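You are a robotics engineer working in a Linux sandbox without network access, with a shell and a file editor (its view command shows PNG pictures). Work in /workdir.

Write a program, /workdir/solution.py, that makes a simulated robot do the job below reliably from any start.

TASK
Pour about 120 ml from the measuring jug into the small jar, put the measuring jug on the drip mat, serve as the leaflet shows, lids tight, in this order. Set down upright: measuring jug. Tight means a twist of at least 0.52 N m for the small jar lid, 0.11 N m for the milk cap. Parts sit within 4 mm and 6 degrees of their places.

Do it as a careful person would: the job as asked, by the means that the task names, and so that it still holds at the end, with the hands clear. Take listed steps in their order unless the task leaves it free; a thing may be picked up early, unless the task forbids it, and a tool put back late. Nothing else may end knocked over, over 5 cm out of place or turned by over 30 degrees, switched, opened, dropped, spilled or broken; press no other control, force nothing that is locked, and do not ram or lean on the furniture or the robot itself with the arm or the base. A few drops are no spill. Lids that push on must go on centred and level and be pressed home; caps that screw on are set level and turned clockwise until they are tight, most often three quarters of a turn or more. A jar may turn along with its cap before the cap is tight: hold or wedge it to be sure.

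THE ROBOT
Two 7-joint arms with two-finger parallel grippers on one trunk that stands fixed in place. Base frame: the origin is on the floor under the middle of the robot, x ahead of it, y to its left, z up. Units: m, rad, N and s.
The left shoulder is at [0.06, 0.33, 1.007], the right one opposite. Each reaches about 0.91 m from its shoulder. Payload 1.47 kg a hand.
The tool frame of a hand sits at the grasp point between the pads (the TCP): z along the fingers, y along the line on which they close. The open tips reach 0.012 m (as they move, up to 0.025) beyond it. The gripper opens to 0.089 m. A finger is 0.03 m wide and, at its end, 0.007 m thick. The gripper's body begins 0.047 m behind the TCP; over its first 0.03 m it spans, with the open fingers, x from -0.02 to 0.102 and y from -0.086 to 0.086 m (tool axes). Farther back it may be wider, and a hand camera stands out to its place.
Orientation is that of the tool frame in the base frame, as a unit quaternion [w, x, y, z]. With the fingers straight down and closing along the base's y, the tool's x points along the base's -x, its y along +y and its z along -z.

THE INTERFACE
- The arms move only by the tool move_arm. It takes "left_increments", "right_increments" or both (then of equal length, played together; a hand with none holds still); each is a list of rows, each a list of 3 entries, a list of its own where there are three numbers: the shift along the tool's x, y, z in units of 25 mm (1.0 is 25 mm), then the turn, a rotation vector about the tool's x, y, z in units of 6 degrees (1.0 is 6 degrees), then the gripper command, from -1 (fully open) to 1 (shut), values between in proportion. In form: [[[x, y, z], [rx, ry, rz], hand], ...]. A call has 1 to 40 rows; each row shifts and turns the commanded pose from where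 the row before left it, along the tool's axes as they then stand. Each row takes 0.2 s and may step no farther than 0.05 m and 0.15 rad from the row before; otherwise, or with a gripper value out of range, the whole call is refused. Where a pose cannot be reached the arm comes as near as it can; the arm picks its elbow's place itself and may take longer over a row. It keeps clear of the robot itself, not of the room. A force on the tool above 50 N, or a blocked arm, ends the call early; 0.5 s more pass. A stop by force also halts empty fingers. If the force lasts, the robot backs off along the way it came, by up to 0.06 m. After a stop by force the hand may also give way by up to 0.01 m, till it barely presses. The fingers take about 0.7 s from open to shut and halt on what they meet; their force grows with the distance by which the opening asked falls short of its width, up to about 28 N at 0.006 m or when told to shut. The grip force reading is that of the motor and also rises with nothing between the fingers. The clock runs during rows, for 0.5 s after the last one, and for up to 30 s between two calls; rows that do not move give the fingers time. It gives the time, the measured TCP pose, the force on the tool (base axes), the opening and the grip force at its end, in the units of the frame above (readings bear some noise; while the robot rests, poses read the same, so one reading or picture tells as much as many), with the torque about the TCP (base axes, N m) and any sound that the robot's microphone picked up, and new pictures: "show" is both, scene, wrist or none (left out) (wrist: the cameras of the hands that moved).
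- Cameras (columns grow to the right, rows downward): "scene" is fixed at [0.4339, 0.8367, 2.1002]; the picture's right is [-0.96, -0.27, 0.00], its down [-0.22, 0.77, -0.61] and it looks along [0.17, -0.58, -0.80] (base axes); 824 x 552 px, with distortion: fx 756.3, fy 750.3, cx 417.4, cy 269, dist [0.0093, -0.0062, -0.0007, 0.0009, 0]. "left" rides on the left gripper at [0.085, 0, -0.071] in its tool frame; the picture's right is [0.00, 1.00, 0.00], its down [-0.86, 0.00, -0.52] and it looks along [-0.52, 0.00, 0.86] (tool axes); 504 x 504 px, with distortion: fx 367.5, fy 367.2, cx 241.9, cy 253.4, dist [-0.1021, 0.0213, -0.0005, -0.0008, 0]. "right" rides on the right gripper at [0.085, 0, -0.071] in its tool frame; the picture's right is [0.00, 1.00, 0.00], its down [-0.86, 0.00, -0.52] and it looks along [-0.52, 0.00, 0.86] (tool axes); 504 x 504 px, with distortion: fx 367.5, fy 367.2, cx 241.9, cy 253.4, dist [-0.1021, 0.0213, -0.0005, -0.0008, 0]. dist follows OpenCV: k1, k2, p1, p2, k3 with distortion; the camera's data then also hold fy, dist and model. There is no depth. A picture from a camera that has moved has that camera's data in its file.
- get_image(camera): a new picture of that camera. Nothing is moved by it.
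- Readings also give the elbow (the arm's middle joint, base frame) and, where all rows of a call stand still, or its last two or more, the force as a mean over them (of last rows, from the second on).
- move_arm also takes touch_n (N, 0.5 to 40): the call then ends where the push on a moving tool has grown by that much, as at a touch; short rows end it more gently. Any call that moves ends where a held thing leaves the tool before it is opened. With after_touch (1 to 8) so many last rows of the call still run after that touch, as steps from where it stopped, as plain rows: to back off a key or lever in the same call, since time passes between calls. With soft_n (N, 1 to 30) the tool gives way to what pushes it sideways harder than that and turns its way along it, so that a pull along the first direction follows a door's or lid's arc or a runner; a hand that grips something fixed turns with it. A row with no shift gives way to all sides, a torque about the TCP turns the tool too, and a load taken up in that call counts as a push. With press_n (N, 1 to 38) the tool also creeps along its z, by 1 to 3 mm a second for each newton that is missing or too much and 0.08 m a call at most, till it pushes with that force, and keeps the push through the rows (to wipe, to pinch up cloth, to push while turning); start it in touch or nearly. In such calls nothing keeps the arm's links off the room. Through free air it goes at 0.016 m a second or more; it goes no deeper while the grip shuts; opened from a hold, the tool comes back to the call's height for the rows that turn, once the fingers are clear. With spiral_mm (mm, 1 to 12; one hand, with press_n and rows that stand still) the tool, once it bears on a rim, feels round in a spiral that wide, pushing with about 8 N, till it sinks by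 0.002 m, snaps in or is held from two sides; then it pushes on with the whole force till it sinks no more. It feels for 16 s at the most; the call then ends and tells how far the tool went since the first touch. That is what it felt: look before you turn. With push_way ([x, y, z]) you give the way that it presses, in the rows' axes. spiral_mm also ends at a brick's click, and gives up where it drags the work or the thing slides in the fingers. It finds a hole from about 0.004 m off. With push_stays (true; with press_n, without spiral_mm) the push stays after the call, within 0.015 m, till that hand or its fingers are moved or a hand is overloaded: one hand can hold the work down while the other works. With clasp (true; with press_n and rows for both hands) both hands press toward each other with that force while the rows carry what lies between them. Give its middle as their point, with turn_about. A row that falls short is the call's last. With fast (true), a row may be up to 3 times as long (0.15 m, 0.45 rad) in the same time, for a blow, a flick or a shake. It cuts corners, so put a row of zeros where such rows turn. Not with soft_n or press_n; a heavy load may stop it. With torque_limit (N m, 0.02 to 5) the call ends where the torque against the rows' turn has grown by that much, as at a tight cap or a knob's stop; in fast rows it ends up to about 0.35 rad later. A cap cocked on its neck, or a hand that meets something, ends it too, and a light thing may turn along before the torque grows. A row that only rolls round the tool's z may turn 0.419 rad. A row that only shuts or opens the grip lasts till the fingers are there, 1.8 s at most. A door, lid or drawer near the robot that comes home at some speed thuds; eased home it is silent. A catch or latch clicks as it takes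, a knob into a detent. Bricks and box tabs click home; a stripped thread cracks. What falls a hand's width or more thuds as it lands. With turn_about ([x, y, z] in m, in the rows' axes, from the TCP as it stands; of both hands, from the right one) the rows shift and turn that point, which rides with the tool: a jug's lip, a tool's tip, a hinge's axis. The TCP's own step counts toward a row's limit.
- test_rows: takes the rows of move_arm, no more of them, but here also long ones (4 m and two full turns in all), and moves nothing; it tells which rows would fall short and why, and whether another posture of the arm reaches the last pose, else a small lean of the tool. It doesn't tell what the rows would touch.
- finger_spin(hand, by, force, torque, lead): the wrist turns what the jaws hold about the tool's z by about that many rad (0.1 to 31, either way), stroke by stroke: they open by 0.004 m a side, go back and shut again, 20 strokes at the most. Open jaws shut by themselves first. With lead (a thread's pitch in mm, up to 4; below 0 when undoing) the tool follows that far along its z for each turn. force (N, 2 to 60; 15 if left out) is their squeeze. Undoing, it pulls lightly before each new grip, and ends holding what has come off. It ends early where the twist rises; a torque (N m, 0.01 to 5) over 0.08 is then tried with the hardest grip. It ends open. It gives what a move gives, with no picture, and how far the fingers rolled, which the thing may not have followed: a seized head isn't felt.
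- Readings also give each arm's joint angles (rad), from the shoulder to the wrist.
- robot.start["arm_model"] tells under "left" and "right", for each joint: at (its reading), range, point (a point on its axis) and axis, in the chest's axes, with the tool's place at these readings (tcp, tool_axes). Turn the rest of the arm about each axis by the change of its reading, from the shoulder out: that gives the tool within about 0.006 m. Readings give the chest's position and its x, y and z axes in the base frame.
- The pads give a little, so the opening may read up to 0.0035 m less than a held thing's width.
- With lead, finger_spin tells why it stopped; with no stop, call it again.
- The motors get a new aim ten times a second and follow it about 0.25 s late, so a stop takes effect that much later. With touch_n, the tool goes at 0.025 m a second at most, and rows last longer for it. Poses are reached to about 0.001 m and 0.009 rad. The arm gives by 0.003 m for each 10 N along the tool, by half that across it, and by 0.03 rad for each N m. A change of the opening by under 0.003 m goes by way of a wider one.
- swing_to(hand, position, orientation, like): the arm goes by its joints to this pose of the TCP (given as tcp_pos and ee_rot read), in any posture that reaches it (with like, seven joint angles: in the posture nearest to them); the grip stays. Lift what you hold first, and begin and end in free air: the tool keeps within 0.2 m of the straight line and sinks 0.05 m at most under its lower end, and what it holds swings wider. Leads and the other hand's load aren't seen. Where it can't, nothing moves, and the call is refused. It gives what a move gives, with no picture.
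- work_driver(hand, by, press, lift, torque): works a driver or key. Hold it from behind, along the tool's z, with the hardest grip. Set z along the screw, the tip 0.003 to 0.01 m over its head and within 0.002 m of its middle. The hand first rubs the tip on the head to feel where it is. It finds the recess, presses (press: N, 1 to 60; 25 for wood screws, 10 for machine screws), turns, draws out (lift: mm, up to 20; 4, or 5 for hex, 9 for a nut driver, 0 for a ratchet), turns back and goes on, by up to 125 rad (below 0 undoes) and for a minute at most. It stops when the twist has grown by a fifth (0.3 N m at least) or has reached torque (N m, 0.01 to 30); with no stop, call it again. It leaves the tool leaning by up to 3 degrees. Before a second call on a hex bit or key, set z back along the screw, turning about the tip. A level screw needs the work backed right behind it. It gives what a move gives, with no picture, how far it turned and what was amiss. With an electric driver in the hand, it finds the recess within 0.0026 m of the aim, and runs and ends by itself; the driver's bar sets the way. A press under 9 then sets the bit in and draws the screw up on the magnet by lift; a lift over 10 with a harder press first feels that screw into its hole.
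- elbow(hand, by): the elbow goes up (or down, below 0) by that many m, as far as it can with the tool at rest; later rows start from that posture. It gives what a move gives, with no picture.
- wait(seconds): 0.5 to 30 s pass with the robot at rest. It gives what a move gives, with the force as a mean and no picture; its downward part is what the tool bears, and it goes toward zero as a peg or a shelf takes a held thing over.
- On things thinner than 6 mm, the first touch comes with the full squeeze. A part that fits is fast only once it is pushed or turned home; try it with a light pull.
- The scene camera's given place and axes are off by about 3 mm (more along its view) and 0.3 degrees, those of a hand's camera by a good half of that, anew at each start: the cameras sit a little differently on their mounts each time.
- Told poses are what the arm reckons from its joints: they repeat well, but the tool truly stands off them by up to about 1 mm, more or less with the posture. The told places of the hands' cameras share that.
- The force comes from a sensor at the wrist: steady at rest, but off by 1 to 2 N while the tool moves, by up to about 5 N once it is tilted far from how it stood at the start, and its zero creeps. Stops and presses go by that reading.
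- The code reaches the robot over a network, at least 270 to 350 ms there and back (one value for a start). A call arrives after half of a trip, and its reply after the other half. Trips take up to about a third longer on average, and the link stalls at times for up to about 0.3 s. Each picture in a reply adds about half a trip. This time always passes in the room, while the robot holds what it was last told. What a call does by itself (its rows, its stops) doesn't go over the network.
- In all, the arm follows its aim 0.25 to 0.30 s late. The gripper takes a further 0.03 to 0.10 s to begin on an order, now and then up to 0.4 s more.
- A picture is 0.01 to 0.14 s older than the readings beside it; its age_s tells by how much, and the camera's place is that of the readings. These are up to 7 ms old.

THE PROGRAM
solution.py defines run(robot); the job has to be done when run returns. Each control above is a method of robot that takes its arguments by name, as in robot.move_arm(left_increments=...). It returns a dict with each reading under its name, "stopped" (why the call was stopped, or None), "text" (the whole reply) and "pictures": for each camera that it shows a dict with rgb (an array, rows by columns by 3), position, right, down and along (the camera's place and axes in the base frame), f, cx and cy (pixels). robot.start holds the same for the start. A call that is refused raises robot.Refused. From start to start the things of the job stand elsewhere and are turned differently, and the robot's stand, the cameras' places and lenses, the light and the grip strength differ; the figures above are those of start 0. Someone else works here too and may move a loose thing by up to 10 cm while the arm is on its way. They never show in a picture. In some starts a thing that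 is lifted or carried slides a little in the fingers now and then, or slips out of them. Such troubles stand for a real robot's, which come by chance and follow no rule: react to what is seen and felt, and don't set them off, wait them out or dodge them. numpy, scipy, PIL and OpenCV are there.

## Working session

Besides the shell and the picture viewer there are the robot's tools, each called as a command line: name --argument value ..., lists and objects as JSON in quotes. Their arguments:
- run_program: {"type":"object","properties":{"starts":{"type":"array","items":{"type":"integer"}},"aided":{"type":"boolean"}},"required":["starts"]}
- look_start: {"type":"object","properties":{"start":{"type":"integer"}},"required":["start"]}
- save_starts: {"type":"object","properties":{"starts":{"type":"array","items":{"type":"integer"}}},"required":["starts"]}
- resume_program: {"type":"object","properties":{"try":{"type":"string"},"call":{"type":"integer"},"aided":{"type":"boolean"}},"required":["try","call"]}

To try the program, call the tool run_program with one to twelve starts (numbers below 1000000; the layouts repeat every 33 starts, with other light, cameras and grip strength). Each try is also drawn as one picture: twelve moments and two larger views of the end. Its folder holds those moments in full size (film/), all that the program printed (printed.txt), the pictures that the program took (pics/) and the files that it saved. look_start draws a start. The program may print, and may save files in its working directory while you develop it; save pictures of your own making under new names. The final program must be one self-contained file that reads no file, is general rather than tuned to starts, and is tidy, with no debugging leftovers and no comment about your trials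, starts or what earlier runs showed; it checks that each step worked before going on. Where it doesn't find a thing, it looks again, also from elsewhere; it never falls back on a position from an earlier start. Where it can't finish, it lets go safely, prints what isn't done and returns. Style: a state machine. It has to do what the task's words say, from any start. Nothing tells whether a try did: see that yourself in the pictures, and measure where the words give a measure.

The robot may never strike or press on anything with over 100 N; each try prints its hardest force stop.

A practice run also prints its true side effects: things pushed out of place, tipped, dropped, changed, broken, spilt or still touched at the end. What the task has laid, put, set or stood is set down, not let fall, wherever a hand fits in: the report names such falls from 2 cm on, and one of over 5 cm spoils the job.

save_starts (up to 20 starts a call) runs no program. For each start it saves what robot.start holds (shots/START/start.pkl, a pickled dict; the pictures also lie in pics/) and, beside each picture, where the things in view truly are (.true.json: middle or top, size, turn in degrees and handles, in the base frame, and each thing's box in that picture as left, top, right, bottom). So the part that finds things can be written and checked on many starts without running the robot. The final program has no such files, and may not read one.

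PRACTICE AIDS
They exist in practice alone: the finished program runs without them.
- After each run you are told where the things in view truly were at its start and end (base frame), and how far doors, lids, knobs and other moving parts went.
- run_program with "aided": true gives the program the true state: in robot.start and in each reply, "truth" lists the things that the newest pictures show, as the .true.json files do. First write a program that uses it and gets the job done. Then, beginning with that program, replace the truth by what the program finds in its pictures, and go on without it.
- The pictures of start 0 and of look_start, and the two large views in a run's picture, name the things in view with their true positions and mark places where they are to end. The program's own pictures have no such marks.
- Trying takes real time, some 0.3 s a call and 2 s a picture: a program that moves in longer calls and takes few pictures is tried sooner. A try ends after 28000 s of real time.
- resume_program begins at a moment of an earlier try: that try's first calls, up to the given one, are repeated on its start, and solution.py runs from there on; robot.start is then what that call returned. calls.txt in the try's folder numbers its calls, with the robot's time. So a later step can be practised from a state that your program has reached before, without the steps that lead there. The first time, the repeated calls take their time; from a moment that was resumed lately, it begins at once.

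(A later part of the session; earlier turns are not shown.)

```bash
cd /workdir; cat src/00_head.py src/10_geometry.py src/20_model.py
```

```text
"""Pours a coffee order into the small jar and serves it on the board as the leaflet shows.

The file is built up in layers: geometry, the arms' model, motion, vision, and the state machine of the job.
Lengths are in metres, poses are 4 x 4 matrices in the base frame, and joint angles are in radians;
all other angles are in degrees.
"""
import itertools
from collections import Counter

import cv2
import numpy as np
from scipy.linalg import block_diag
from scipy.sparse.csgraph import dijkstra
from scipy.spatial.distance import cdist
from scipy.spatial.transform import Rotation


# ----------------------------------------------------------------------------------------------- geometry

X, Y, Z = np.eye(3)
COUNTER = 0.900


def norm(v):
    return np.linalg.norm(v, axis=-1)


def unit(v):
    return v / np.maximum(norm(v), 1e-12)[..., None]


def wrap(angle):
    return (angle + 180) % 360 - 180


def direction(heading):
    a = np.radians(heading)
    return np.stack([np.cos(a), np.sin(a), np.zeros_like(a)], -1)


def heading_of(v):
    return np.degrees(np.arctan2(v[..., 1], v[..., 0]))


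def lean_of(pose):
    """Angle between a pose's z and the vertical."""
    return np.degrees(np.arccos(np.clip(pose[..., 2, 2], -1, 1)))


def spin(rotation_vector):
    return Rotation.from_rotvec(rotation_vector).as_matrix()


def frame(position=(0, 0, 0), yaw=0.0):
    pose = np.eye(4)
    c, s = np.cos(np.radians(yaw)), np.sin(np.radians(yaw))
    pose[:2, :2] = [[c, -s], [s, c]]
    pose[:3, 3] = position
    return pose


def inverse(pose):
    return np.linalg.inv(pose)


def origin(pose):
    return pose[..., :3, 3].copy()


def yaw_of(pose):
    return heading_of(pose[..., :3, 0])


def apply(pose, points):
    """Points of a frame (or of a stack of frames) in that frame's parent."""
    points = np.asarray(points, float)
    offset = pose[..., :3, 3] if points.ndim == 1 else pose[..., None, :3, 3]
    return points @ np.swapaxes(pose[..., :3, :3], -1, -2) + offset


def shifted(pose, by):
    moved = pose.copy()
    moved[..., :3, 3] += by
    return moved


def turned(pose, axis, angle, about=None):
    about = origin(pose) if about is None else about
    turn = np.eye(4)
    turn[:3, :3] = spin(unit(np.asarray(axis, float)) * np.radians(angle))
    turn[:3, 3] = about - turn[:3, :3] @ about
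    return turn @ pose


def tool_pose(position, heading, pitch):
    """The fingers point along heading, pitch below the level. Beyond 90 the camera is underneath."""
    c, s = np.cos(np.radians(pitch)), np.sin(np.radians(pitch))
    pose = frame(position, heading)
    pose[:3, :3] = pose[:3, :3] @ [[s, 0, c], [0, -1, 0], [c, 0, -s]]
    return pose


def backed(pose, distance):
    return shifted(pose, -distance * pose[..., :3, 2])


def turn_between(a, b):
    """Rotation vector, in a's axes, that takes pose a to pose b."""
    return Rotation.from_matrix(np.swapaxes(a[..., :3, :3], -1, -2) @ b[..., :3, :3]).as_rotvec()


def blend(a, b, share):
    pose = shifted(a, share * (origin(b) - origin(a)))
    pose[..., :3, :3] = a[..., :3, :3] @ spin(share * turn_between(a, b))
    return pose


def steps_between(a, b, step, turn):
    return int(np.ceil(max(np.max(norm(origin(b) - origin(a))) / step, np.max(norm(turn_between(a, b))) / turn, 1)))


def densify(strokes, step=0.02, turn=0.14):
    """Strokes (count, key poses, 4, 4) with poses filled in between their key poses."""
    poses = [strokes[:, 0]]
    for k in range(1, strokes.shape[1]):
        a, b = strokes[:, k - 1], strokes[:, k]
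        count = steps_between(a, b, step, turn)
        poses += [blend(a, b, (i + 1) / count) for i in range(count)]
    return np.stack(poses, 1)


def block(centre, half_x, half_y, low, high, yaw=0.0, rounding=0.0):
    """An obstacle: an upright box whose upright edges may be rounded."""
    return (centre[0], centre[1], half_x, half_y, low, high, yaw, rounding)


def post(centre, radius, low, high):
    return block(centre, radius, radius, low, high, 0.0, radius)


def distance_to(blocks, points, horizon=0.12):
    """Distance from each point to the nearest block, up to the horizon."""
    x, y, z = np.ascontiguousarray(points.reshape(-1, 3).T)
    nearest = np.full(len(x), horizon)
    for cx, cy, half_x, half_y, low, high, yaw, rounding in blocks:
        c, s = np.cos(np.radians(yaw)), np.sin(np.radians(yaw))
        near = np.flatnonzero((z < high + horizon)
                              & (abs(x - cx) < abs(c) * half_x + abs(s) * half_y + horizon)
                              & (abs(y - cy) < abs(s) * half_x + abs(c) * half_y + horizon))
        dx, dy = x[near] - cx, y[near] - cy
        a, b = abs(c * dx + s * dy) - half_x + rounding, abs(c * dy - s * dx) - half_y + rounding
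        flat = np.hypot(np.maximum(a, 0), np.maximum(b, 0)) + np.minimum(np.maximum(a, b), 0) - rounding
        up = np.maximum(z[near] - high, low - z[near])
        gap = np.hypot(np.maximum(flat, 0), np.maximum(up, 0)) + np.minimum(np.maximum(flat, up), 0)
        nearest[near] = np.minimum(nearest[near], gap)
    return nearest.reshape(points.shape[:-1])


def distance_to_balls(centres, radii, points):
    """Distance from each point to the nearest of some balls."""
    flat = points.reshape(-1, 3)
    parts = [(cdist(part, centres) - radii).min(1) for part in np.array_split(flat, 1 + len(flat) // 4000)]
    return np.concatenate(parts).reshape(points.shape[:-1])

# ----------------------------------------------------------------------------------------- the arms' model

OPEN = 0.089
LINK_OFFSETS = np.array([[0, 0, 0], [0, 0, 0], [0, 0, 0.293], [0.0525, 0, 0], [-0.0775, 0, 0.3425], [0, 0, 0],
                         [-0.076, 0, 0.097], [0, 0, 0.150]])
TOOL = 7
ELBOW_STRAIGHT = 0.40
# Capsules round the left arm (the right one is its mirror image): link, one end, other end, radius.
ARM_CAPSULES = [
    (0, (0, 0, -0.11), (0, 0, 0), 0.055), (1, (0, -0.085, 0), (0, -0.08, 0.11), 0.05),
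    (2, (0, 0, -0.18), (0, 0, -0.06), 0.05), (3, (0, -0.005, 0), (0, 0.085, 0), 0.05),
    (3, (-0.06, 0.07, 0.06), (-0.0775, 0, 0.11), 0.047), (4, (0, 0, -0.19), (0, 0, -0.14), 0.046),
    (4, (0, 0.04, -0.1), (0, 0.07, -0.06), 0.035), (4, (0, 0.07, -0.03), (0, 0.06, 0), 0.04),
    (5, (0, 0.025, 0), (0, -0.012, 0), 0.044), (5, (-0.038, 0, 0), (-0.038, 0, 0), 0.04),
    (5, (-0.076, 0, 0), (-0.076, 0, 0.075), 0.043)]
PALM_BALLS = [(0, 0, -0.14, 0.04), (0, 0, -0.11, 0.038), (0, -0.025, -0.072, 0.027), (0, 0.025, -0.072, 0.027),
              (0.09, 0, -0.083, 0.02), (0.06, 0, -0.11, 0.012), (-0.055, 0, -0.115, 0.018), (-0.055, 0, -0.09, 0.018),
              (0, 0.05, -0.135, 0.012), (0, -0.05, -0.135, 0.012)]
# Balls round one finger: across it, out from its pad, back from its tip, radius.
FINGER_BALLS = [(x, 0.004, back, 0.0045) for x in (-0.011, 0, 0.011) for back in (0.0045, 0.015)] + [
    (0, 0.007, 0.019, 0.006), (-0.009, 0.007, 0.028, 0.0075), (0.009, 0.007, 0.028, 0.0075),
    (-0.006, 0.018, 0.042, 0.012), (0.006, 0.018, 0.042, 0.012), (0, 0.03, 0.058, 0.012)]
ARM_MARGIN, PALM_MARGIN, FINGER_MARGIN, BODY_MARGIN = 0.008, 0.004, 0.0005, 0.012
# The joints lag unevenly in a swing, so at full speed the arm strays from its planned way by up to this much.
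SWING_MARGIN = 0.025


def tip_reach(width):
    """How far the finger tips stand beyond the TCP at an opening."""
    return np.sqrt(0.055 ** 2 - (width / 2 - 0.009) ** 2) - 0.030


def hand_balls(widths):
    """Balls (x, y, z, radius, softness) round the gripper at each of some openings, in the tool frame."""
    balls = [(x, y, z, r + PALM_MARGIN, 0.008) for x, y, z, r in PALM_BALLS]
    for width, side in itertools.product(widths, (-1, 1)):
        balls += [(x, side * (width / 2 + out), tip_reach(width) - back, r + FINGER_MARGIN, 0.003)
                  for x, out, back, r in FINGER_BALLS]
    return np.array(balls)


def joint_turns(angles, about_y):
    c, s = np.cos(angles), np.sin(angles)
    i, j, fixed = (2, 0, 1) if about_y else (0, 1, 2)
    turns = np.zeros(np.shape(angles) + (3, 3))
    turns[..., i, i], turns[..., i, j], turns[..., j, i], turns[..., j, j] = c, -s, s, c
    turns[..., fixed, fixed] = 1
    return turns


class ArmModel:
    """Kinematics and outline of one arm; all methods work on stacks of postures or poses."""

    def __init__(self, description, chest):
        self.shoulder = np.array(description["point"][0]) + chest
        self.side = np.sign(self.shoulder[1])
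        self.low, self.high = np.array(description["range"]).T
        self.sense = np.where(np.arange(7) % 2, 1, -self.side)
        links, balls = [], []
        for link, a, b, radius in ARM_CAPSULES:
            for x, y, z in np.linspace(a, b, 1 + int(np.ceil(norm(np.subtract(a, b)) / radius))):
                links.append(link)
                balls.append((x, y * self.side, z, radius + ARM_MARGIN, 0.015))
        self.links, self.balls = np.array(links), np.array(balls)

    def frames(self, postures):
        """Poses of the seven links and of the tool."""
        postures = np.asarray(postures)
        frames = np.zeros(postures.shape[:-1] + (8, 4, 4))
        axes, position = np.eye(3), self.shoulder
        for i, offset in enumerate(LINK_OFFSETS):
            position = position + axes @ offset
            axes = axes * [-1, -1, 1] if i == TOOL else axes @ joint_turns(postures[..., i] * self.sense[i], i % 2)
            frames[..., i, :3, :3], frames[..., i, :3, 3] = axes, position
        frames[..., 3, 3] = 1
        return frames

    def tool(self, postures):
        return self.frames(postures)[..., TOOL, :, :]

    def centres(self, postures, hand):
        """Centres of the arm's balls, followed by those of the hand's."""
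        frames = self.frames(postures)
        parts = [apply(frames[..., link, :, :], self.balls[self.links == link, :3]) for link in np.unique(self.links)]
        return np.concatenate(parts + [apply(frames[..., TOOL, :, :], hand[:, :3])], -2)

    def solve(self, poses):
        """The postures that reach each pose, sampled by their last joint, and the number of the pose of each."""
        last = np.arange(-2.94, 2.95, 0.06)
        owner, last = np.repeat(np.arange(len(poses)), len(last)), np.tile(last, len(poses))
        sixth = (poses[owner, :3, :3] * [-1, -1, 1]) @ joint_turns(-last, False)
        reach = origin(poses)[owner] - sixth @ (LINK_OFFSETS[6] + LINK_OFFSETS[7]) - self.shoulder
        upper, fore = LINK_OFFSETS[2] + LINK_OFFSETS[3], LINK_OFFSETS[4]
        cosine = (norm(reach) ** 2 - upper @ upper - fore @ fore) / (2 * norm(upper) * norm(fore))
        elbow = ELBOW_STRAIGHT + np.arccos(np.clip(cosine, -1, 1))
        bent, line, hinge = unit(upper + joint_turns(elbow, True) @ fore), unit(reach), sixth[:, :, 1]
        along = np.sum(hinge * line, 1)
        across = hinge - along[:, None] * line
        swivel = -along / np.tan(elbow - np.arctan2(bent[:, 0], bent[:, 2])) / np.maximum(norm(across), 1e-9)
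        keep = (abs(cosine) < 1) & (abs(swivel) < 1)
        owner, last, sixth, elbow, bent, line, across, swivel = (
            v[keep] for v in (owner, last, sixth, elbow, bent, line, unit(across), swivel[:, None]))
        postures = []
        for elbow_side, shoulder_side in itertools.product((1, -1), repeat=2):
            out = swivel * across + elbow_side * np.sqrt(1 - swivel ** 2) * np.cross(line, across)
            third = np.stack([out, np.cross(line, out), line], 2) @ np.stack([np.cross(Y, bent), Y + 0 * bent, bent], 1)
            wrist = np.swapaxes(third @ joint_turns(elbow, True), 1, 2) @ sixth
            signed = shoulder_side * third
            postures.append(self.sense * np.stack([
                np.arctan2(signed[:, 1, 2], signed[:, 0, 2]), shoulder_side * np.arccos(np.clip(third[:, 2, 2], -1, 1)),
                np.arctan2(signed[:, 2, 1], -signed[:, 2, 0]), elbow, np.arctan2(-wrist[:, 0, 1], wrist[:, 1, 1]),
                np.arctan2(-wrist[:, 2, 0], wrist[:, 2, 2]), last], 1))
        postures, owner = np.concatenate(postures), np.tile(owner, 4)
        keep = np.isfinite(self.strain(postures))
        return postures[keep], owner[keep]

    def track(self, postures, paths):
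        """The postures that the arm takes by itself along paths of poses; NaN where it falls short."""
        trail = []
        for k in range(paths.shape[1]):
            before = postures
            for _ in range(3):
                frames = self.frames(postures)
                tool = frames[:, TOOL]
                axes = np.where((np.arange(7) % 2)[:, None], frames[:, :7, :3, 1], -self.side * frames[:, :7, :3, 2])
                rates = np.concatenate([np.cross(axes, origin(tool)[:, None] - origin(frames[:, :7])), axes], 2)
                twist = (tool[:, :3, :3] @ turn_between(tool, paths[:, k])[..., None])[..., 0]
                miss = np.concatenate([origin(paths[:, k]) - origin(tool), twist], 1)
                gram = np.swapaxes(rates, 1, 2) @ rates + 1e-6 * np.eye(6)
                postures = postures + np.clip((rates @ np.linalg.solve(gram, miss[..., None]))[..., 0], -0.5, 0.5)
            lost = (norm(miss) > 0.002) | (abs(postures - before).max(1) > 0.45)
            trail.append(np.where(lost[:, None], np.nan, postures))
        return np.stack(trail, 1)

    def strain(self, postures):
        """How awkward postures are; infinite at a joint's end or with the elbow straight."""
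        room = np.minimum(postures - self.low, self.high - postures)
        bend = postures[..., 3] - ELBOW_STRAIGHT
        cost = (np.exp(-room / 0.15).sum(-1) + 3 * np.exp(-bend / 0.2)
                + np.maximum(abs(postures[..., 0] - 0.3) - 1.2, 0) + np.maximum(abs(postures[..., 2]) - 1.3, 0)
                + 0.3 * np.maximum(abs(postures[..., 4]) - 1.6, 0) + 0.5 * np.maximum(0.3 - postures[..., 5], 0))
        return np.where((room.min(-1) > 0.08) & (bend > 0.17), cost, np.inf)
```

```bash
cd /workdir; cat src/30_motion.py src/35_things.py
```

```text
# ------------------------------------------------------------------------------------------------- motion

class Setback(Exception):
    """A step did not work out; the state machine looks again and has another go."""


class Plan:
    """One of several offered strokes, with the postures along it and its cost."""

    def __init__(self, arm, index, stroke, trail, cost):
        self.arm, self.index, self.stroke, self.cost = arm, index, stroke, cost
        self.trail, self.first, self.last = trail, trail[0], trail[-1]

    def space(self, hand):
        """Centres and radii of balls that cover all the room that the arm takes up in this stroke."""
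        centres, radii = self.arm.outline(self.trail[np.linspace(0, len(self.trail) - 1, 5).astype(int)], hand)
        return centres.reshape(-1, 3), np.tile(radii, len(centres))


class Arm:
    """Plans and makes the moves of one arm so that it stays clear of the room and of the other arm.

    held is the thing in the hand, hold its pose in the tool frame, and grasp the way it was taken.
    While the hand is at close quarters with something, way_out is the shift that gets it clear.
    """

    def __init__(self, robot, name, readings):
        self.robot, self.name, self.readings = robot, name, readings
        self.model = ArmModel(robot.start["arm_model"][name], robot.start["chest position"][2] * Z)
        self.other = None
        self.opening, self.settled = OPEN, True
        self.held = self.hold = self.grasp = self.way_out = None
        self.random = np.random.default_rng(0)

    def reading(self, what):
        return np.array(self.readings[f"{self.name}_{what}"], float)

    @property
    def posture(self):
        return self.reading("joint angles")

    @property
    def width(self):
        return float(self.reading("width"))

    @property
    def pose(self):
        pose = frame(self.reading("tcp_pos"))
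        pose[:3, :3] = Rotation.from_quat(np.roll(self.reading("ee_rot"), -1)).as_matrix()
        return pose

    def hand(self):
        """Balls round the gripper as it is now and round what it holds."""
        balls = hand_balls([self.width])
        return np.concatenate([balls, self.held.balls(self.hold)]) if self.held else balls

    def outline(self, posture=None, hand=None):
        """Centres and radii of all balls round this arm."""
        hand = self.hand() if hand is None else hand
        centres = self.model.centres(self.posture if posture is None else posture, hand)
        return centres, np.concatenate([self.model.balls, hand])[:, 3]

    # Planning

    def gaps(self, postures, hand, blocks, other=None, margin=0.0):
        """Free distance of every ball in each posture from the room, the other arm and the arm itself."""
        centres, radii = self.outline(postures, hand)
        gaps = distance_to(blocks, centres) - radii
        other = self.other.outline() if other is None else other
        gaps = np.minimum(gaps, distance_to_balls(*other, centres) - radii - BODY_MARGIN) - margin
        links = np.concatenate([self.model.links, np.full(len(hand), TOOL)])
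        for outer, inner in ((links >= 5, links <= 2), (links == TOOL, (links == 3) | (links == 4))):
            outer = outer & (radii > 0.012)
            apart = norm(centres[..., outer, None, :] - centres[..., None, inner, :]) - radii[inner]
            gaps[..., outer] = np.minimum(gaps[..., outer], apart.min(-1) - radii[outer] + ARM_MARGIN)
        return gaps

    @staticmethod
    def crowding(gaps, balls):
        """Cost of being near to things; infinite on contact."""
        cost = np.sqrt(np.exp(-2 * np.maximum(gaps, 0) / balls[:, 4]).sum(-1))
        return np.where(gaps.min(-1) > 0, 3 * cost, np.inf)

    def effort(self, postures, hand, blocks, other=None):
        balls = np.concatenate([self.model.balls, hand])
        return self.model.strain(postures) + self.crowding(self.gaps(postures, hand, blocks, other), balls)

    def rate(self, strokes, hand, blocks, costs=0.0, other=None, near=None, breadth=60):
        """Plans for those of the strokes (lists of key poses) that the arm can make, the best first."""
        strokes = np.array(strokes)
        if not len(strokes):
            return []
        near = self.posture if near is None else near
        paths = densify(strokes)
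        costs = np.zeros(len(strokes)) + costs
        other = self.other.outline() if other is None else other
        palm = hand[:len(PALM_BALLS)]
        first_guess = costs + np.maximum(
            self.crowding(distance_to(blocks, apply(paths, hand[:, :3])) - hand[:, 3], hand),
            self.crowding(distance_to_balls(*other, apply(paths, palm[:, :3])) - palm[:, 3] - BODY_MARGIN, palm)).max(1)
        free = np.flatnonzero(np.isfinite(first_guess))
        postures, owner = self.model.solve(strokes[free, -1])
        owner = free[owner]
        score = first_guess[owner] + self.model.strain(postures) + 0.15 * norm(postures - near)
        postures, owner = self.shortlist(postures, owner, score, breadth, 30)
        score = costs[owner] + self.effort(postures, hand, blocks, other) + 0.15 * norm(postures - near)
        postures, owner = self.shortlist(postures, owner, score, breadth, 4)
        if not len(owner):
            return []
        trails = self.model.track(postures, paths[owner, ::-1])[:, ::-1]
        whole = np.isfinite(self.model.strain(trails)).all(1)
        trails, owner = trails[whole], owner[whole]
        score = costs[owner] + self.effort(trails, hand, blocks, other).max(1) + 0.15 * norm(trails[:, 0] - near)
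        plans = {}
        for i in np.argsort(score):
            if np.isfinite(score[i]) and owner[i] not in plans:
                plans[owner[i]] = Plan(self, owner[i], strokes[owner[i]], trails[i], score[i])
        return list(plans.values())

    @staticmethod
    def shortlist(postures, owner, score, owners, each):
        """The best few clearly different postures of each of the best owners."""
        order = np.argsort(score)
        order = order[np.isfinite(score[order])]
        cells = np.column_stack([owner[order], np.round(postures[order][:, [0, 2, 4]] / 0.45)])
        order = order[np.sort(np.unique(cells, axis=0, return_index=True)[1])]
        best = list(dict.fromkeys(owner[order]))[:owners]
        keep = np.array([i for number in best for i in order[owner[order] == number][:each]], int)
        return postures[keep], owner[keep]

    def swingable(self, starts, ends, upright):
        """Whether straight joint moves keep the tool near its straight way, and the load upright."""
        tools = self.model.tool(np.linspace(starts, ends, 7))
        places = origin(tools)
        straying = norm(places - np.linspace(places[0], places[-1], 7)).max(0)
        sinking = np.minimum(places[0, :, 2], places[-1, :, 2]) - places[..., 2].min(0)
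        axis, limit = upright or (Z, 180)
        return (straying < 0.15) & (sinking < 0.035) & ((tools[..., 2, :3] @ axis).min(0) >= np.cos(np.radians(limit)))

    def swing_cost(self, start, end, hand, blocks, floor):
        """Cost of a straight joint move; infinite if it is not clear."""
        span = abs(end - start).max()
        shares = np.linspace(0, 1, int(np.clip(span / 0.05, 7, 50)))[:, None]
        margin = SWING_MARGIN * min(span / 0.6, 1) * np.sqrt(4 * shares * (1 - shares))
        gaps = self.gaps(start + shares * (end - start), hand, blocks, margin=margin) - floor
        return 1 + span + self.crowding(gaps, np.concatenate([self.model.balls, hand])).max()

    def exits(self, posture, hand, blocks, floor):
        """The postures that straight moves of the tool lead to out of close quarters, and what these moves cost."""
        tool, lengths = self.model.tool(posture), np.arange(1, 13) * 0.015
        home, aside = unit(self.model.shoulder - origin(tool)), self.model.side * Y
        ways = unit(np.array([Z, -tool[:3, 2], Z + home, 0.4 * Z + aside]))
        paths = np.array([[shifted(tool, length * way) for length in lengths] for way in ways])
        trails = self.model.track(np.tile(posture, (len(ways), 1)), paths)
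        strides = abs(np.diff(trails, axis=1, prepend=np.tile(posture, (len(ways), 1, 1)))).max(2)
        sound = np.isfinite(self.model.strain(trails)) & (strides < 0.17)
        crowding = np.full(sound.shape, np.inf)
        gaps = self.gaps(np.vstack([posture, trails[sound]]), hand, blocks) - floor
        here, *crowding[sound] = self.crowding(gaps, np.concatenate([self.model.balls, hand]))
        costs = (0.6 + 5 * lengths + np.maximum.accumulate(np.maximum(crowding - here, 0), 1))[:, 2::3]
        return np.vstack([posture, trails[:, 2::3][np.isfinite(costs)]]), np.append(0.01, costs[np.isfinite(costs)])

    def route(self, goal, blocks, upright, count):
        """Postures to swing through, from an exit of this posture to an exit of the goal; or None.

        upright is an axis of the tool and how far it may lean. Of the swings between count stopovers, only
        those on the most promising way are checked, until a way turns out clear.
        """
        start, hand = self.posture, self.hand()
        floor = np.minimum(self.gaps(np.array([start, goal]), hand, blocks).min(0) - 0.002, 0)
        (first, out), (last, home) = (self.exits(end, hand, blocks, floor) for end in (start, goal))
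        stops = self.stopovers(start, goal, count, upright is None)
        nodes = np.concatenate([first, stops[self.effort(np.vstack([start, stops]), hand, blocks)[1:] < 4], last])
        i, j = np.triu_indices(len(nodes), 1)
        costs = np.full((len(nodes) + 2,) * 2, np.inf)
        costs[i, j] = costs[j, i] = np.where(self.swingable(nodes[i], nodes[j], upright),
                                             1.8 + abs(nodes[i] - nodes[j]).max(1), np.inf)
        costs[-2, :len(first)], costs[-2 - len(last):-2, -1] = out, home
        checked, failures, clear = np.zeros(costs.shape, bool), np.zeros(len(costs)), []
        while checked.sum() < 3 * count and len(clear) < 8:
            doubts = 0.5 * np.sqrt(np.outer(failures, failures)) + 0.1 * np.add.outer(failures, failures)
            totals, previous = dijkstra(costs + doubts * ~checked, indices=len(nodes), return_predecessors=True)
            if totals[-1] >= min((cost for cost, _ in clear), default=np.inf) - 0.01:
                break
            way = [len(nodes) + 1]
            while way[0] != len(nodes):
                way.insert(0, previous[way[0]])
            for a, b in zip(way[1:], way[2:-1]):
                if not checked[a, b]:
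                    cost = self.swing_cost(nodes[a], nodes[b], hand, blocks, floor)
                    failures[[a, b]] += cost > costs[a, b] + 0.5
                    costs[a, b], checked[a, b] = cost, True
            if np.isfinite(costs[way[:-1], way[1:]].sum()):
                clear.append((costs[way[:-1], way[1:]].sum(), way[1:-1]))
        return nodes[min(clear)[1]] if clear else None

    def stopovers(self, start, goal, count, may_tip):
        """Postures that hold the tool somewhere above the way between two postures."""
        a, b = self.model.tool(np.array([start, goal]))
        shares = np.clip(self.random.uniform(-0.15, 1.15, count), 0, 1)
        between = start + shares[:, None] * (goal - start)
        poses = np.array([blend(a, b, share) for share in shares])
        swung = self.model.tool(between)
        for i, pose in enumerate(poses):
            turn = swung[i, :3, :3] @ pose[:3, :3].T
            if not may_tip:
                turn = spin(Z * np.arctan2(turn[1, 0] - turn[0, 1], turn[0, 0] + turn[1, 1]))
            pose[:3, :3] = turn @ pose[:3, :3]
        poses = shifted(poses, self.random.uniform([-0.15, -0.15, 0.02], [0.08, 0.15, 0.28], (count, 3)))
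        postures, owner = self.model.solve(poses)
        return self.shortlist(postures, owner, norm(postures - between[owner]), count, 1)[0]

    # Moving

    def call(self, control, **arguments):
        before = self.pose
        reply = getattr(self.robot, control)(**arguments)
        self.readings.update(reply)
        self.settled = norm(origin(self.pose) - origin(before)) < 0.0015 and norm(turn_between(before, self.pose)) < 0.01
        return reply

    def settle(self):
        """Lets the arm come to rest after a move."""
        if not self.settled:
            self.call("wait", seconds=0.5)

    def travel(self, goal, blocks, upright=None):
        """Swings to a posture; tells whether there was a way."""
        if abs(goal - self.posture).max() < 0.02:
            return True
        routes = (self.route(goal, blocks, upright, count) for count in (30, 100))
        stops = next((route for route in routes if route is not None), None)
        if stops is None:
            return False
        self.glide(stops[0])
        for posture in stops[1:]:
            pose = self.model.tool(posture)
            quaternion = np.roll(Rotation.from_matrix(pose[:3, :3]).as_quat(), 1)
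            try:
                reply = self.call("swing_to", hand=self.name, position=origin(pose).tolist(),
                                  orientation=quaternion.tolist(), like=posture.tolist())
            except self.robot.Refused:
                return False
            if reply["stopped"]:
                raise Setback(f"the {self.name} arm was stopped on its way: {reply['stopped']}")
        self.glide(goal)
        return True

    def glide(self, posture):
        """Moves the tool straight to where a posture has it."""
        if norm(origin(self.model.tool(posture)) - origin(self.pose)) > 0.012:
            self.move(self.model.tool(posture))

    def command(self):
        return float(np.clip(1 - 2 * self.opening / OPEN, -1, 1))

    def play(self, rows, **options):
        """Plays rows; returns the last reply."""
        for first in range(0, len(rows), 40):
            reply = self.call("move_arm", **{f"{self.name}_increments": rows[first:first + 40]}, **options)
            if reply["stopped"]:
                break
        return reply

    def rows_through(self, poses, step, turn):
        rows, at = [], self.pose
        for pose in poses:
            count = steps_between(at, pose, step, turn)
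            shift, twist = (origin(pose) - origin(at)) / count, turn_between(at, pose) / count
            for i in range(count):
                axes = at[:3, :3] @ spin(twist * i)
                rows.append([(shift @ axes / 0.025).tolist(), (np.degrees(twist) / 6).tolist(), self.command()])
            at = pose
        return rows

    def probe(self, *poses, step=0.02, turn=0.12, **options):
        """Moves the tool in straight lines through poses; the move may be stopped on the way."""
        return self.play(self.rows_through(poses, step, turn), **options)

    def move(self, *poses, **options):
        """A straight move that has to run to its end."""
        reply = self.probe(*poses, **options)
        if reply["stopped"]:
            raise Setback(f"the {self.name} hand was stopped: {reply['stopped']}")
        return reply

    def stay(self, rows=1, **options):
        return self.play([[[0, 0, 0], [0, 0, 0], self.command()]] * rows, **options)

    def grip(self, opening):
        if opening != self.opening:
            self.opening = opening
            self.stay()

    def withdraw(self):
        if self.way_out is not None:
            way_out, self.way_out = self.way_out, None
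            self.move(shifted(self.pose, way_out), step=0.01)

    def check_grip(self):
        if self.held and self.width < max(self.grasp.width - 0.008, self.grasp.width / 2):
            raise Setback(f"the {self.held.name} slipped out of the fingers")


# --------------------------------------------------------------------------------------------- the things

MM = 0.001
ALL_ROUND = tuple(range(0, 360, 15))


class Grasp:
    """A way to hold a thing: the tool's pose in the thing's frame, and the thing's width between the pads."""

    def __init__(self, tool, width, opening, cost):
        self.tool, self.width, self.opening, self.cost = tool, width, opening, cost


def grasps(point, width, beyond, pitches, best, headings=(0,), cost=0.0, slack=14):
    """Grasps of a point (mm) that lies beyond the TCP by so much; the nearer the best pitch, the better."""
    return [Grasp(backed(tool_pose(np.array(point) * MM, heading, pitch), beyond * MM), width * MM,
                  min((width + slack) * MM, OPEN), cost + abs(pitch - best) / 40)
            for heading in headings for pitch in pitches]


def spaced(reach, step):
    """Even steps from -reach to reach."""
    return np.linspace(-reach, reach, 1 + int(np.ceil(2 * reach / step - 1e-9))) if reach > 0 else np.zeros(1)


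def drum(radius, low, high):
    return post((0, 0), radius * MM, low * MM, high * MM)


def slab(left, right, half_width, low, high):
    return block(((left + right) / 2 * MM, 0), (right - left) / 2 * MM, half_width * MM, low * MM, high * MM)


class Thing:
    """A thing on the counter. Its frame sits in the middle of its foot, with z upward and x toward its handle."""

    def __init__(self, name, bulk, turns=(0,)):
        self.name, self.bulk, self.turns = name, bulk, turns
        self.height = max(part[5] for part in bulk)
        self.radius = max(part[3] for part in bulk)
        self.extent = max(norm(np.array([abs(part[0]) + part[2], part[3], self.height / 2])) for part in bulk)
        self.pose = self.base = None

    def move_to(self, pose):
        """Gives the thing a new pose; what sits in it or on it goes along."""
        for rider in THINGS:
            if rider.base is self and rider.pose is not None:
                rider.move_to(pose @ inverse(self.pose) @ rider.pose)
        self.pose = pose

    @property
    def middle(self):
        return apply(self.pose, Z * self.height / 2)

    @property
    def upright(self):
        return lean_of(self.pose) < 4

    def alike(self, poses):
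        """All poses in which the thing is placed just as in one of these."""
        return [pose @ frame(yaw=turn) for pose in poses for turn in self.turns]

    def blocks(self, pose=None):
        """The thing as obstacles."""
        pose = self.pose if pose is None else pose
        if lean_of(pose) < 4:
            return [block(apply(pose, (x, y, 0)), half_x, half_y, pose[2, 3] + low, pose[2, 3] + high, yaw_of(pose), r)
                    for x, y, half_x, half_y, low, high, _, r in self.bulk]
        level, blocks = frame(yaw=heading_of(pose[:3, 2])), []
        for x, _, half_x, half_y, low, high, _, _ in self.bulk:
            centre = apply(pose, (x, 0, (low + high) / 2))
            a, b, c = abs((level.T @ pose)[:3, :3]) @ (half_x, half_y, (high - low) / 2)
            blocks.append(block(centre, a, b, centre[2] - c, centre[2] + c, yaw_of(level)))
        return blocks

    def balls(self, pose):
        """Balls (x, y, z, radius, softness) that cover the thing."""
        balls = []
        for x, _, half_x, half_y, low, high, _, rounding in self.bulk:
            size = np.clip(half_y, 0.01, min(0.02, max(high - low, 0.01)))
            if rounding > size:
                plan = (rounding - size) * direction(np.arange(0, 360, 45))
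            else:
                plan = np.outer(x + spaced(half_x - size, 2 * size), X)
            for point, z in itertools.product(plan, (low + high) / 2 + spaced((high - low - size) / 2, 1.5 * size)):
                balls.append((*apply(pose, point + z * Z), 1.15 * size + 0.002, 0.008))
        return np.array(balls)


BOARD = Thing("serving board", [slab(-150, 150, 58, 0, 26)])
HOLDER = Thing("garnish holder", [slab(-220, 220, 32, 0, 8), slab(150, 218, 17, 0, 30), slab(51, 113, 10, 0, 18)])
MAT = Thing("drip mat", [slab(-55, 55, 55, 0, 7)])
JUG = Thing("measuring jug", [drum(38, 0, 55), drum(45, 55, 122), slab(-52, -40, 10, 105, 122),
                              slab(42, 75, 6, 33, 118)])
JAR = Thing("small jar", [drum(32, 0, 102), slab(32, 63, 6, 17, 81)])
CLOSED_JAR = Thing("closed jar", [drum(32, 0, 105), slab(32, 63, 6, 17, 81)])
LID = Thing("jar lid", [drum(32, 0, 14)], ALL_ROUND)
BOTTLE = Thing("milk bottle", [drum(20, 0, 56), drum(13, 56, 74)], ALL_ROUND)
CAP = Thing("milk cap", [drum(17, 0, 14)], ALL_ROUND)
VIAL = Thing("syrup vial", [drum(14, 0, 62)], ALL_ROUND)
CORK = Thing("cork", [drum(8, 0, 9), drum(12, 9, 21)], ALL_ROUND)
STRAW = Thing("straw", [drum(6, 0, 160)], ALL_ROUND)
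STIRRER = Thing("stirrer", [drum(4, 0, 130), drum(7, 130, 150)], ALL_ROUND)
TAG = Thing("order tag", [slab(-25, 25, 2.5, 0, 46)])
COLLAR = Thing("pump collar", [drum(19, 0, 18)], ALL_ROUND)
THINGS = [BOARD, HOLDER, MAT, JUG, CLOSED_JAR, JAR, LID, STRAW, STIRRER, TAG, COLLAR, VIAL, CAP, BOTTLE, CORK]
FLAT = (BOARD, HOLDER, MAT)
MAT_FLOOR = 0.004

# Where the leaflet shows each part: in or on which thing, and its pose in that thing's frame.
PLACES = {thing: (base, frame(np.array(position) * MM, yaw)) for thing, base, position, yaw in [
    (JAR, BOARD, (-90, 0, 14), 180), (LID, JAR, (0, 0, 91), 0), (BOTTLE, BOARD, (4.7, 15.6, 12), 0),
    (CAP, BOTTLE, (0, 0, 63), 0), (VIAL, BOARD, (65.7, 20, 12), 0), (CORK, VIAL, (0, 0, 52.7), 0),
    (STRAW, BOARD, (122, 34, 4), 0), (STIRRER, BOARD, (122, -20, 4), 0), (TAG, BOARD, (40, -40.3, 14), 0)]}
# Where the garnish waits in its holder.
SOCKETS = {TAG: frame((0.082, 0, 0.008)), STRAW: frame((0.164, 0, 0.008)), STIRRER: frame((0.204, 0, 0.008))}
# How much higher a closure rests before it is screwed or pressed home.
PROUD = {LID: 0.005, CAP: 0.005, CORK: 0.002}

STEEP = (90, 75, 105, 60, 120)
GRASPS = {
    JAR: grasps((0, 0, 95), 57, 13, (90, 75, 60), 90, ALL_ROUND),
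    CLOSED_JAR: grasps((0, 0, 98), 64, 10, STEEP, 90, ALL_ROUND),
    LID: grasps((0, 0, 7), 64, 14.5, (90,), 90) + grasps((0, 0, 10), 64, 16, (80, 100, 70, 110), 90, cost=1),
    BOTTLE: grasps((0, 0, 44), 40, 10, STEEP + (45, 130), 85),
    CAP: grasps((0, 0, 7), 34, 19, (90,), 90) + grasps((0, 0, 10), 34, 21, (80, 100, 70, 110), 90, cost=1),
    VIAL: grasps((0, 0, 40), 28, 14, STEEP + (45, 130), 85),
    CORK: grasps((0, 0, 15), 24, 20, STEEP, 90),
    STRAW: grasps((0, 0, 145), 12, 6, STEEP + (45, 135, 30), 80),
    STIRRER: grasps((0, 0, 140), 14, 8, STEEP + (45, 135, 30), 80),
    TAG: grasps((0, 0, 35), 5, 14, STEEP + (45, 135), 90, (0, 180))}
# Grasps of a part that lies or leans, from deep to shallow, and of one that stands on its head.
SLANTED = (45, 135, 30, 150, 60, 120)
FALLEN = {part: [grasp for rank, beyond in enumerate(depths)
                 for grasp in grasps((0, 0, z), width, beyond, pitches, 90, headings, cost=1.5 * rank)]
          for part, z, width, depths, pitches, headings in [
              (BOTTLE, 30, 40, (8, 13, 18, 22), SLANTED + (90,), (0,)),
              (VIAL, 28, 28, (14, 18, 22, 26), SLANTED + (90,), (0,)), (CORK, 12, 24, (25, 27, 29), SLANTED, (0,)),
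              (CAP, 7, 34, (19, 21, 23), (90, 75, 105), (0,)), (LID, 7, 64, (14.5, 17, 19), (90, 80, 100), (0,)),
              (STRAW, 110, 12, (27, 29, 31, 33), SLANTED[:4], (0,)), (STIRRER, 133, 14, (26, 28, 30, 32), SLANTED[:4], (0,)),
              (TAG, 28, 50, (30, 32, 34, 36), SLANTED[:4], (90, 270))]}
FALLEN[CAP] += grasps((0, 0, 14.5), 34, 19, (45, 135), 90, cost=4)
FALLEN[LID] += grasps((0, 0, 19.5), 64, 7.5, (45, 135), 90, cost=4)
FLIPPED = {CORK: grasps((0, 0, 5), 24, 17.5, (-45, -135), -90), CAP: grasps((0, 0, -1.5), 34, 17.5, (-45, -135), -90),
           LID: grasps((0, 0, -5.5), 64, 7.5, (-45, -135), -90)}
JAR_BY_HANDLE = (grasps((55, 0, 64), 11, 10, (15, 22, 30), 22, (180,), slack=30)
                 + grasps((55, 0, 64), 11, 10, (135, 145, 155), 150, slack=30))
JUG_BY_HANDLE = (grasps((69, 0, 80), 10, 10, (20, 35), 35, (180,), slack=24)
                 + grasps((68, 0, 95), 10, 10, (50, 65), 35, (180,), slack=24)
                 + grasps((67, 0, 103), 10, 8, (80, 95), 35, (180,), slack=24))
JUG_ASKEW = [grasp for skew in (15, 30, 45, 60, 75) for grasp in
             grasps((69, 0, 74), 10, 13, (15, 25, 40), 30, (180 - skew, 180 + skew), cost=skew / 25, slack=18)]
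JUG_BY_BODY = grasps((0, 0, 68), 78, 8, (15, 25), 20, range(-60, 61, 15), cost=1.5)
JUG_ANYHOW = (JUG_BY_HANDLE, JUG_ASKEW, JUG_BY_BODY)
TWISTS = {LID: grasps((0, 0, 7), 64, 5, (90,), 90) + grasps((0, 0, 7), 64, 6, (80, 70, 60), 90, cost=2)
          + grasps((0, 0, 11), 64, 5, (45, 30), 90, cost=2),
          CAP: grasps((0, 0, 7), 34, 13, (90,), 90) + grasps((0, 0, 7), 34, 14, (80, 70, 60), 90, cost=2)}

# The fixed things round the board, as offsets from its middle: x from and to, y from and to, and the top's height.
FURNITURE = [
    (0.02, 0.45, -0.605, -0.30, 0.9, 1.012), (0.08, 0.45, -0.56, -0.335, 1.0, 1.18), (0.3, 0.5, -0.6, -0.3, 1.0, 1.26),
    (-0.02, 0.1, -0.525, -0.37, 1.115, 1.155), (0.0, 0.02, -0.375, -0.325, 0.94, 0.99),
    (0.115, 0.38, 0.26, 0.48, 0.9, 1.1), (0.09, 0.40, 0.26, 0.48, 1.1, 1.40), (0.325, 0.5, -0.19, 0.19, 0.9, 1.2),
    (0.45, 1.0, -2.0, 2.0, 0.9, 2.0), (-0.07, 0.45, 0.55, 1.2, 0.9, 1.03), (0.15, 0.45, 0.5, 1.2, 0.9, 1.22),
    (-0.1, 0.45, -1.0, -0.6, 0.9, 0.94)]
COUNTER_EDGE = -0.295
WORKSPACE = (0.65, 0.1)
TRUNK = [post((-0.105, 0), 0.04, 0.7, 2.0), block((0, 0), 0.2, 0.45, 0.6, 0.74)]


class Room:
    """What the arms have to keep clear of. While things are unaccounted for, they leave headroom over the counter."""

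    def __init__(self, centre):
        self.centre = np.array([centre[0], centre[1], COUNTER])
        self.headroom = 0.0
        self.fixed = TRUNK + [block(self.centre + ((x0 + x1) / 2, (y0 + y1) / 2, 0), (x1 - x0) / 2, (y1 - y0) / 2,
                                    low, high) for x0, x1, y0, y1, low, high in FURNITURE]

    def clutter(self, *but):
        return self.fixed + [part for thing in THINGS if thing.pose is not None and thing not in but
                             for part in thing.blocks()]

    def blocks(self, *but):
        return [block(self.centre + (COUNTER_EDGE + 1) * X, 1, 2, 0, COUNTER + self.headroom)] + self.clutter(*but)

    def grid(self, step, margin):
        """Points all over the part of the counter where the work is done."""
        x, y = np.meshgrid(np.arange(COUNTER_EDGE + margin, 0.33, step), np.arange(-0.62, 0.55, step), indexing="ij")
        return self.centre + np.stack([x, y, 0 * x], -1)

    def free_spots(self, clearance, near, within, *but):
        """Bare spots of the counter within reach of some points, well apart; roomy ones near a point come first."""
        spots = self.grid(0.01, 0.055).reshape(-1, 3)
        for point, reach in within:
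            spots = spots[norm(spots[:, :2] - point[:2]) < reach]
        room = np.minimum(distance_to(self.clutter(*but), spots, 0.2) - clearance, 0.04)
        order = np.argsort(norm(spots - near) - 4 * room)
        spots = spots[order[room[order] > 0]]
        chosen = []
        while len(spots):
            chosen.append(spots[0])
            spots = spots[norm(spots - spots[0]) > 0.045]
        return chosen
```

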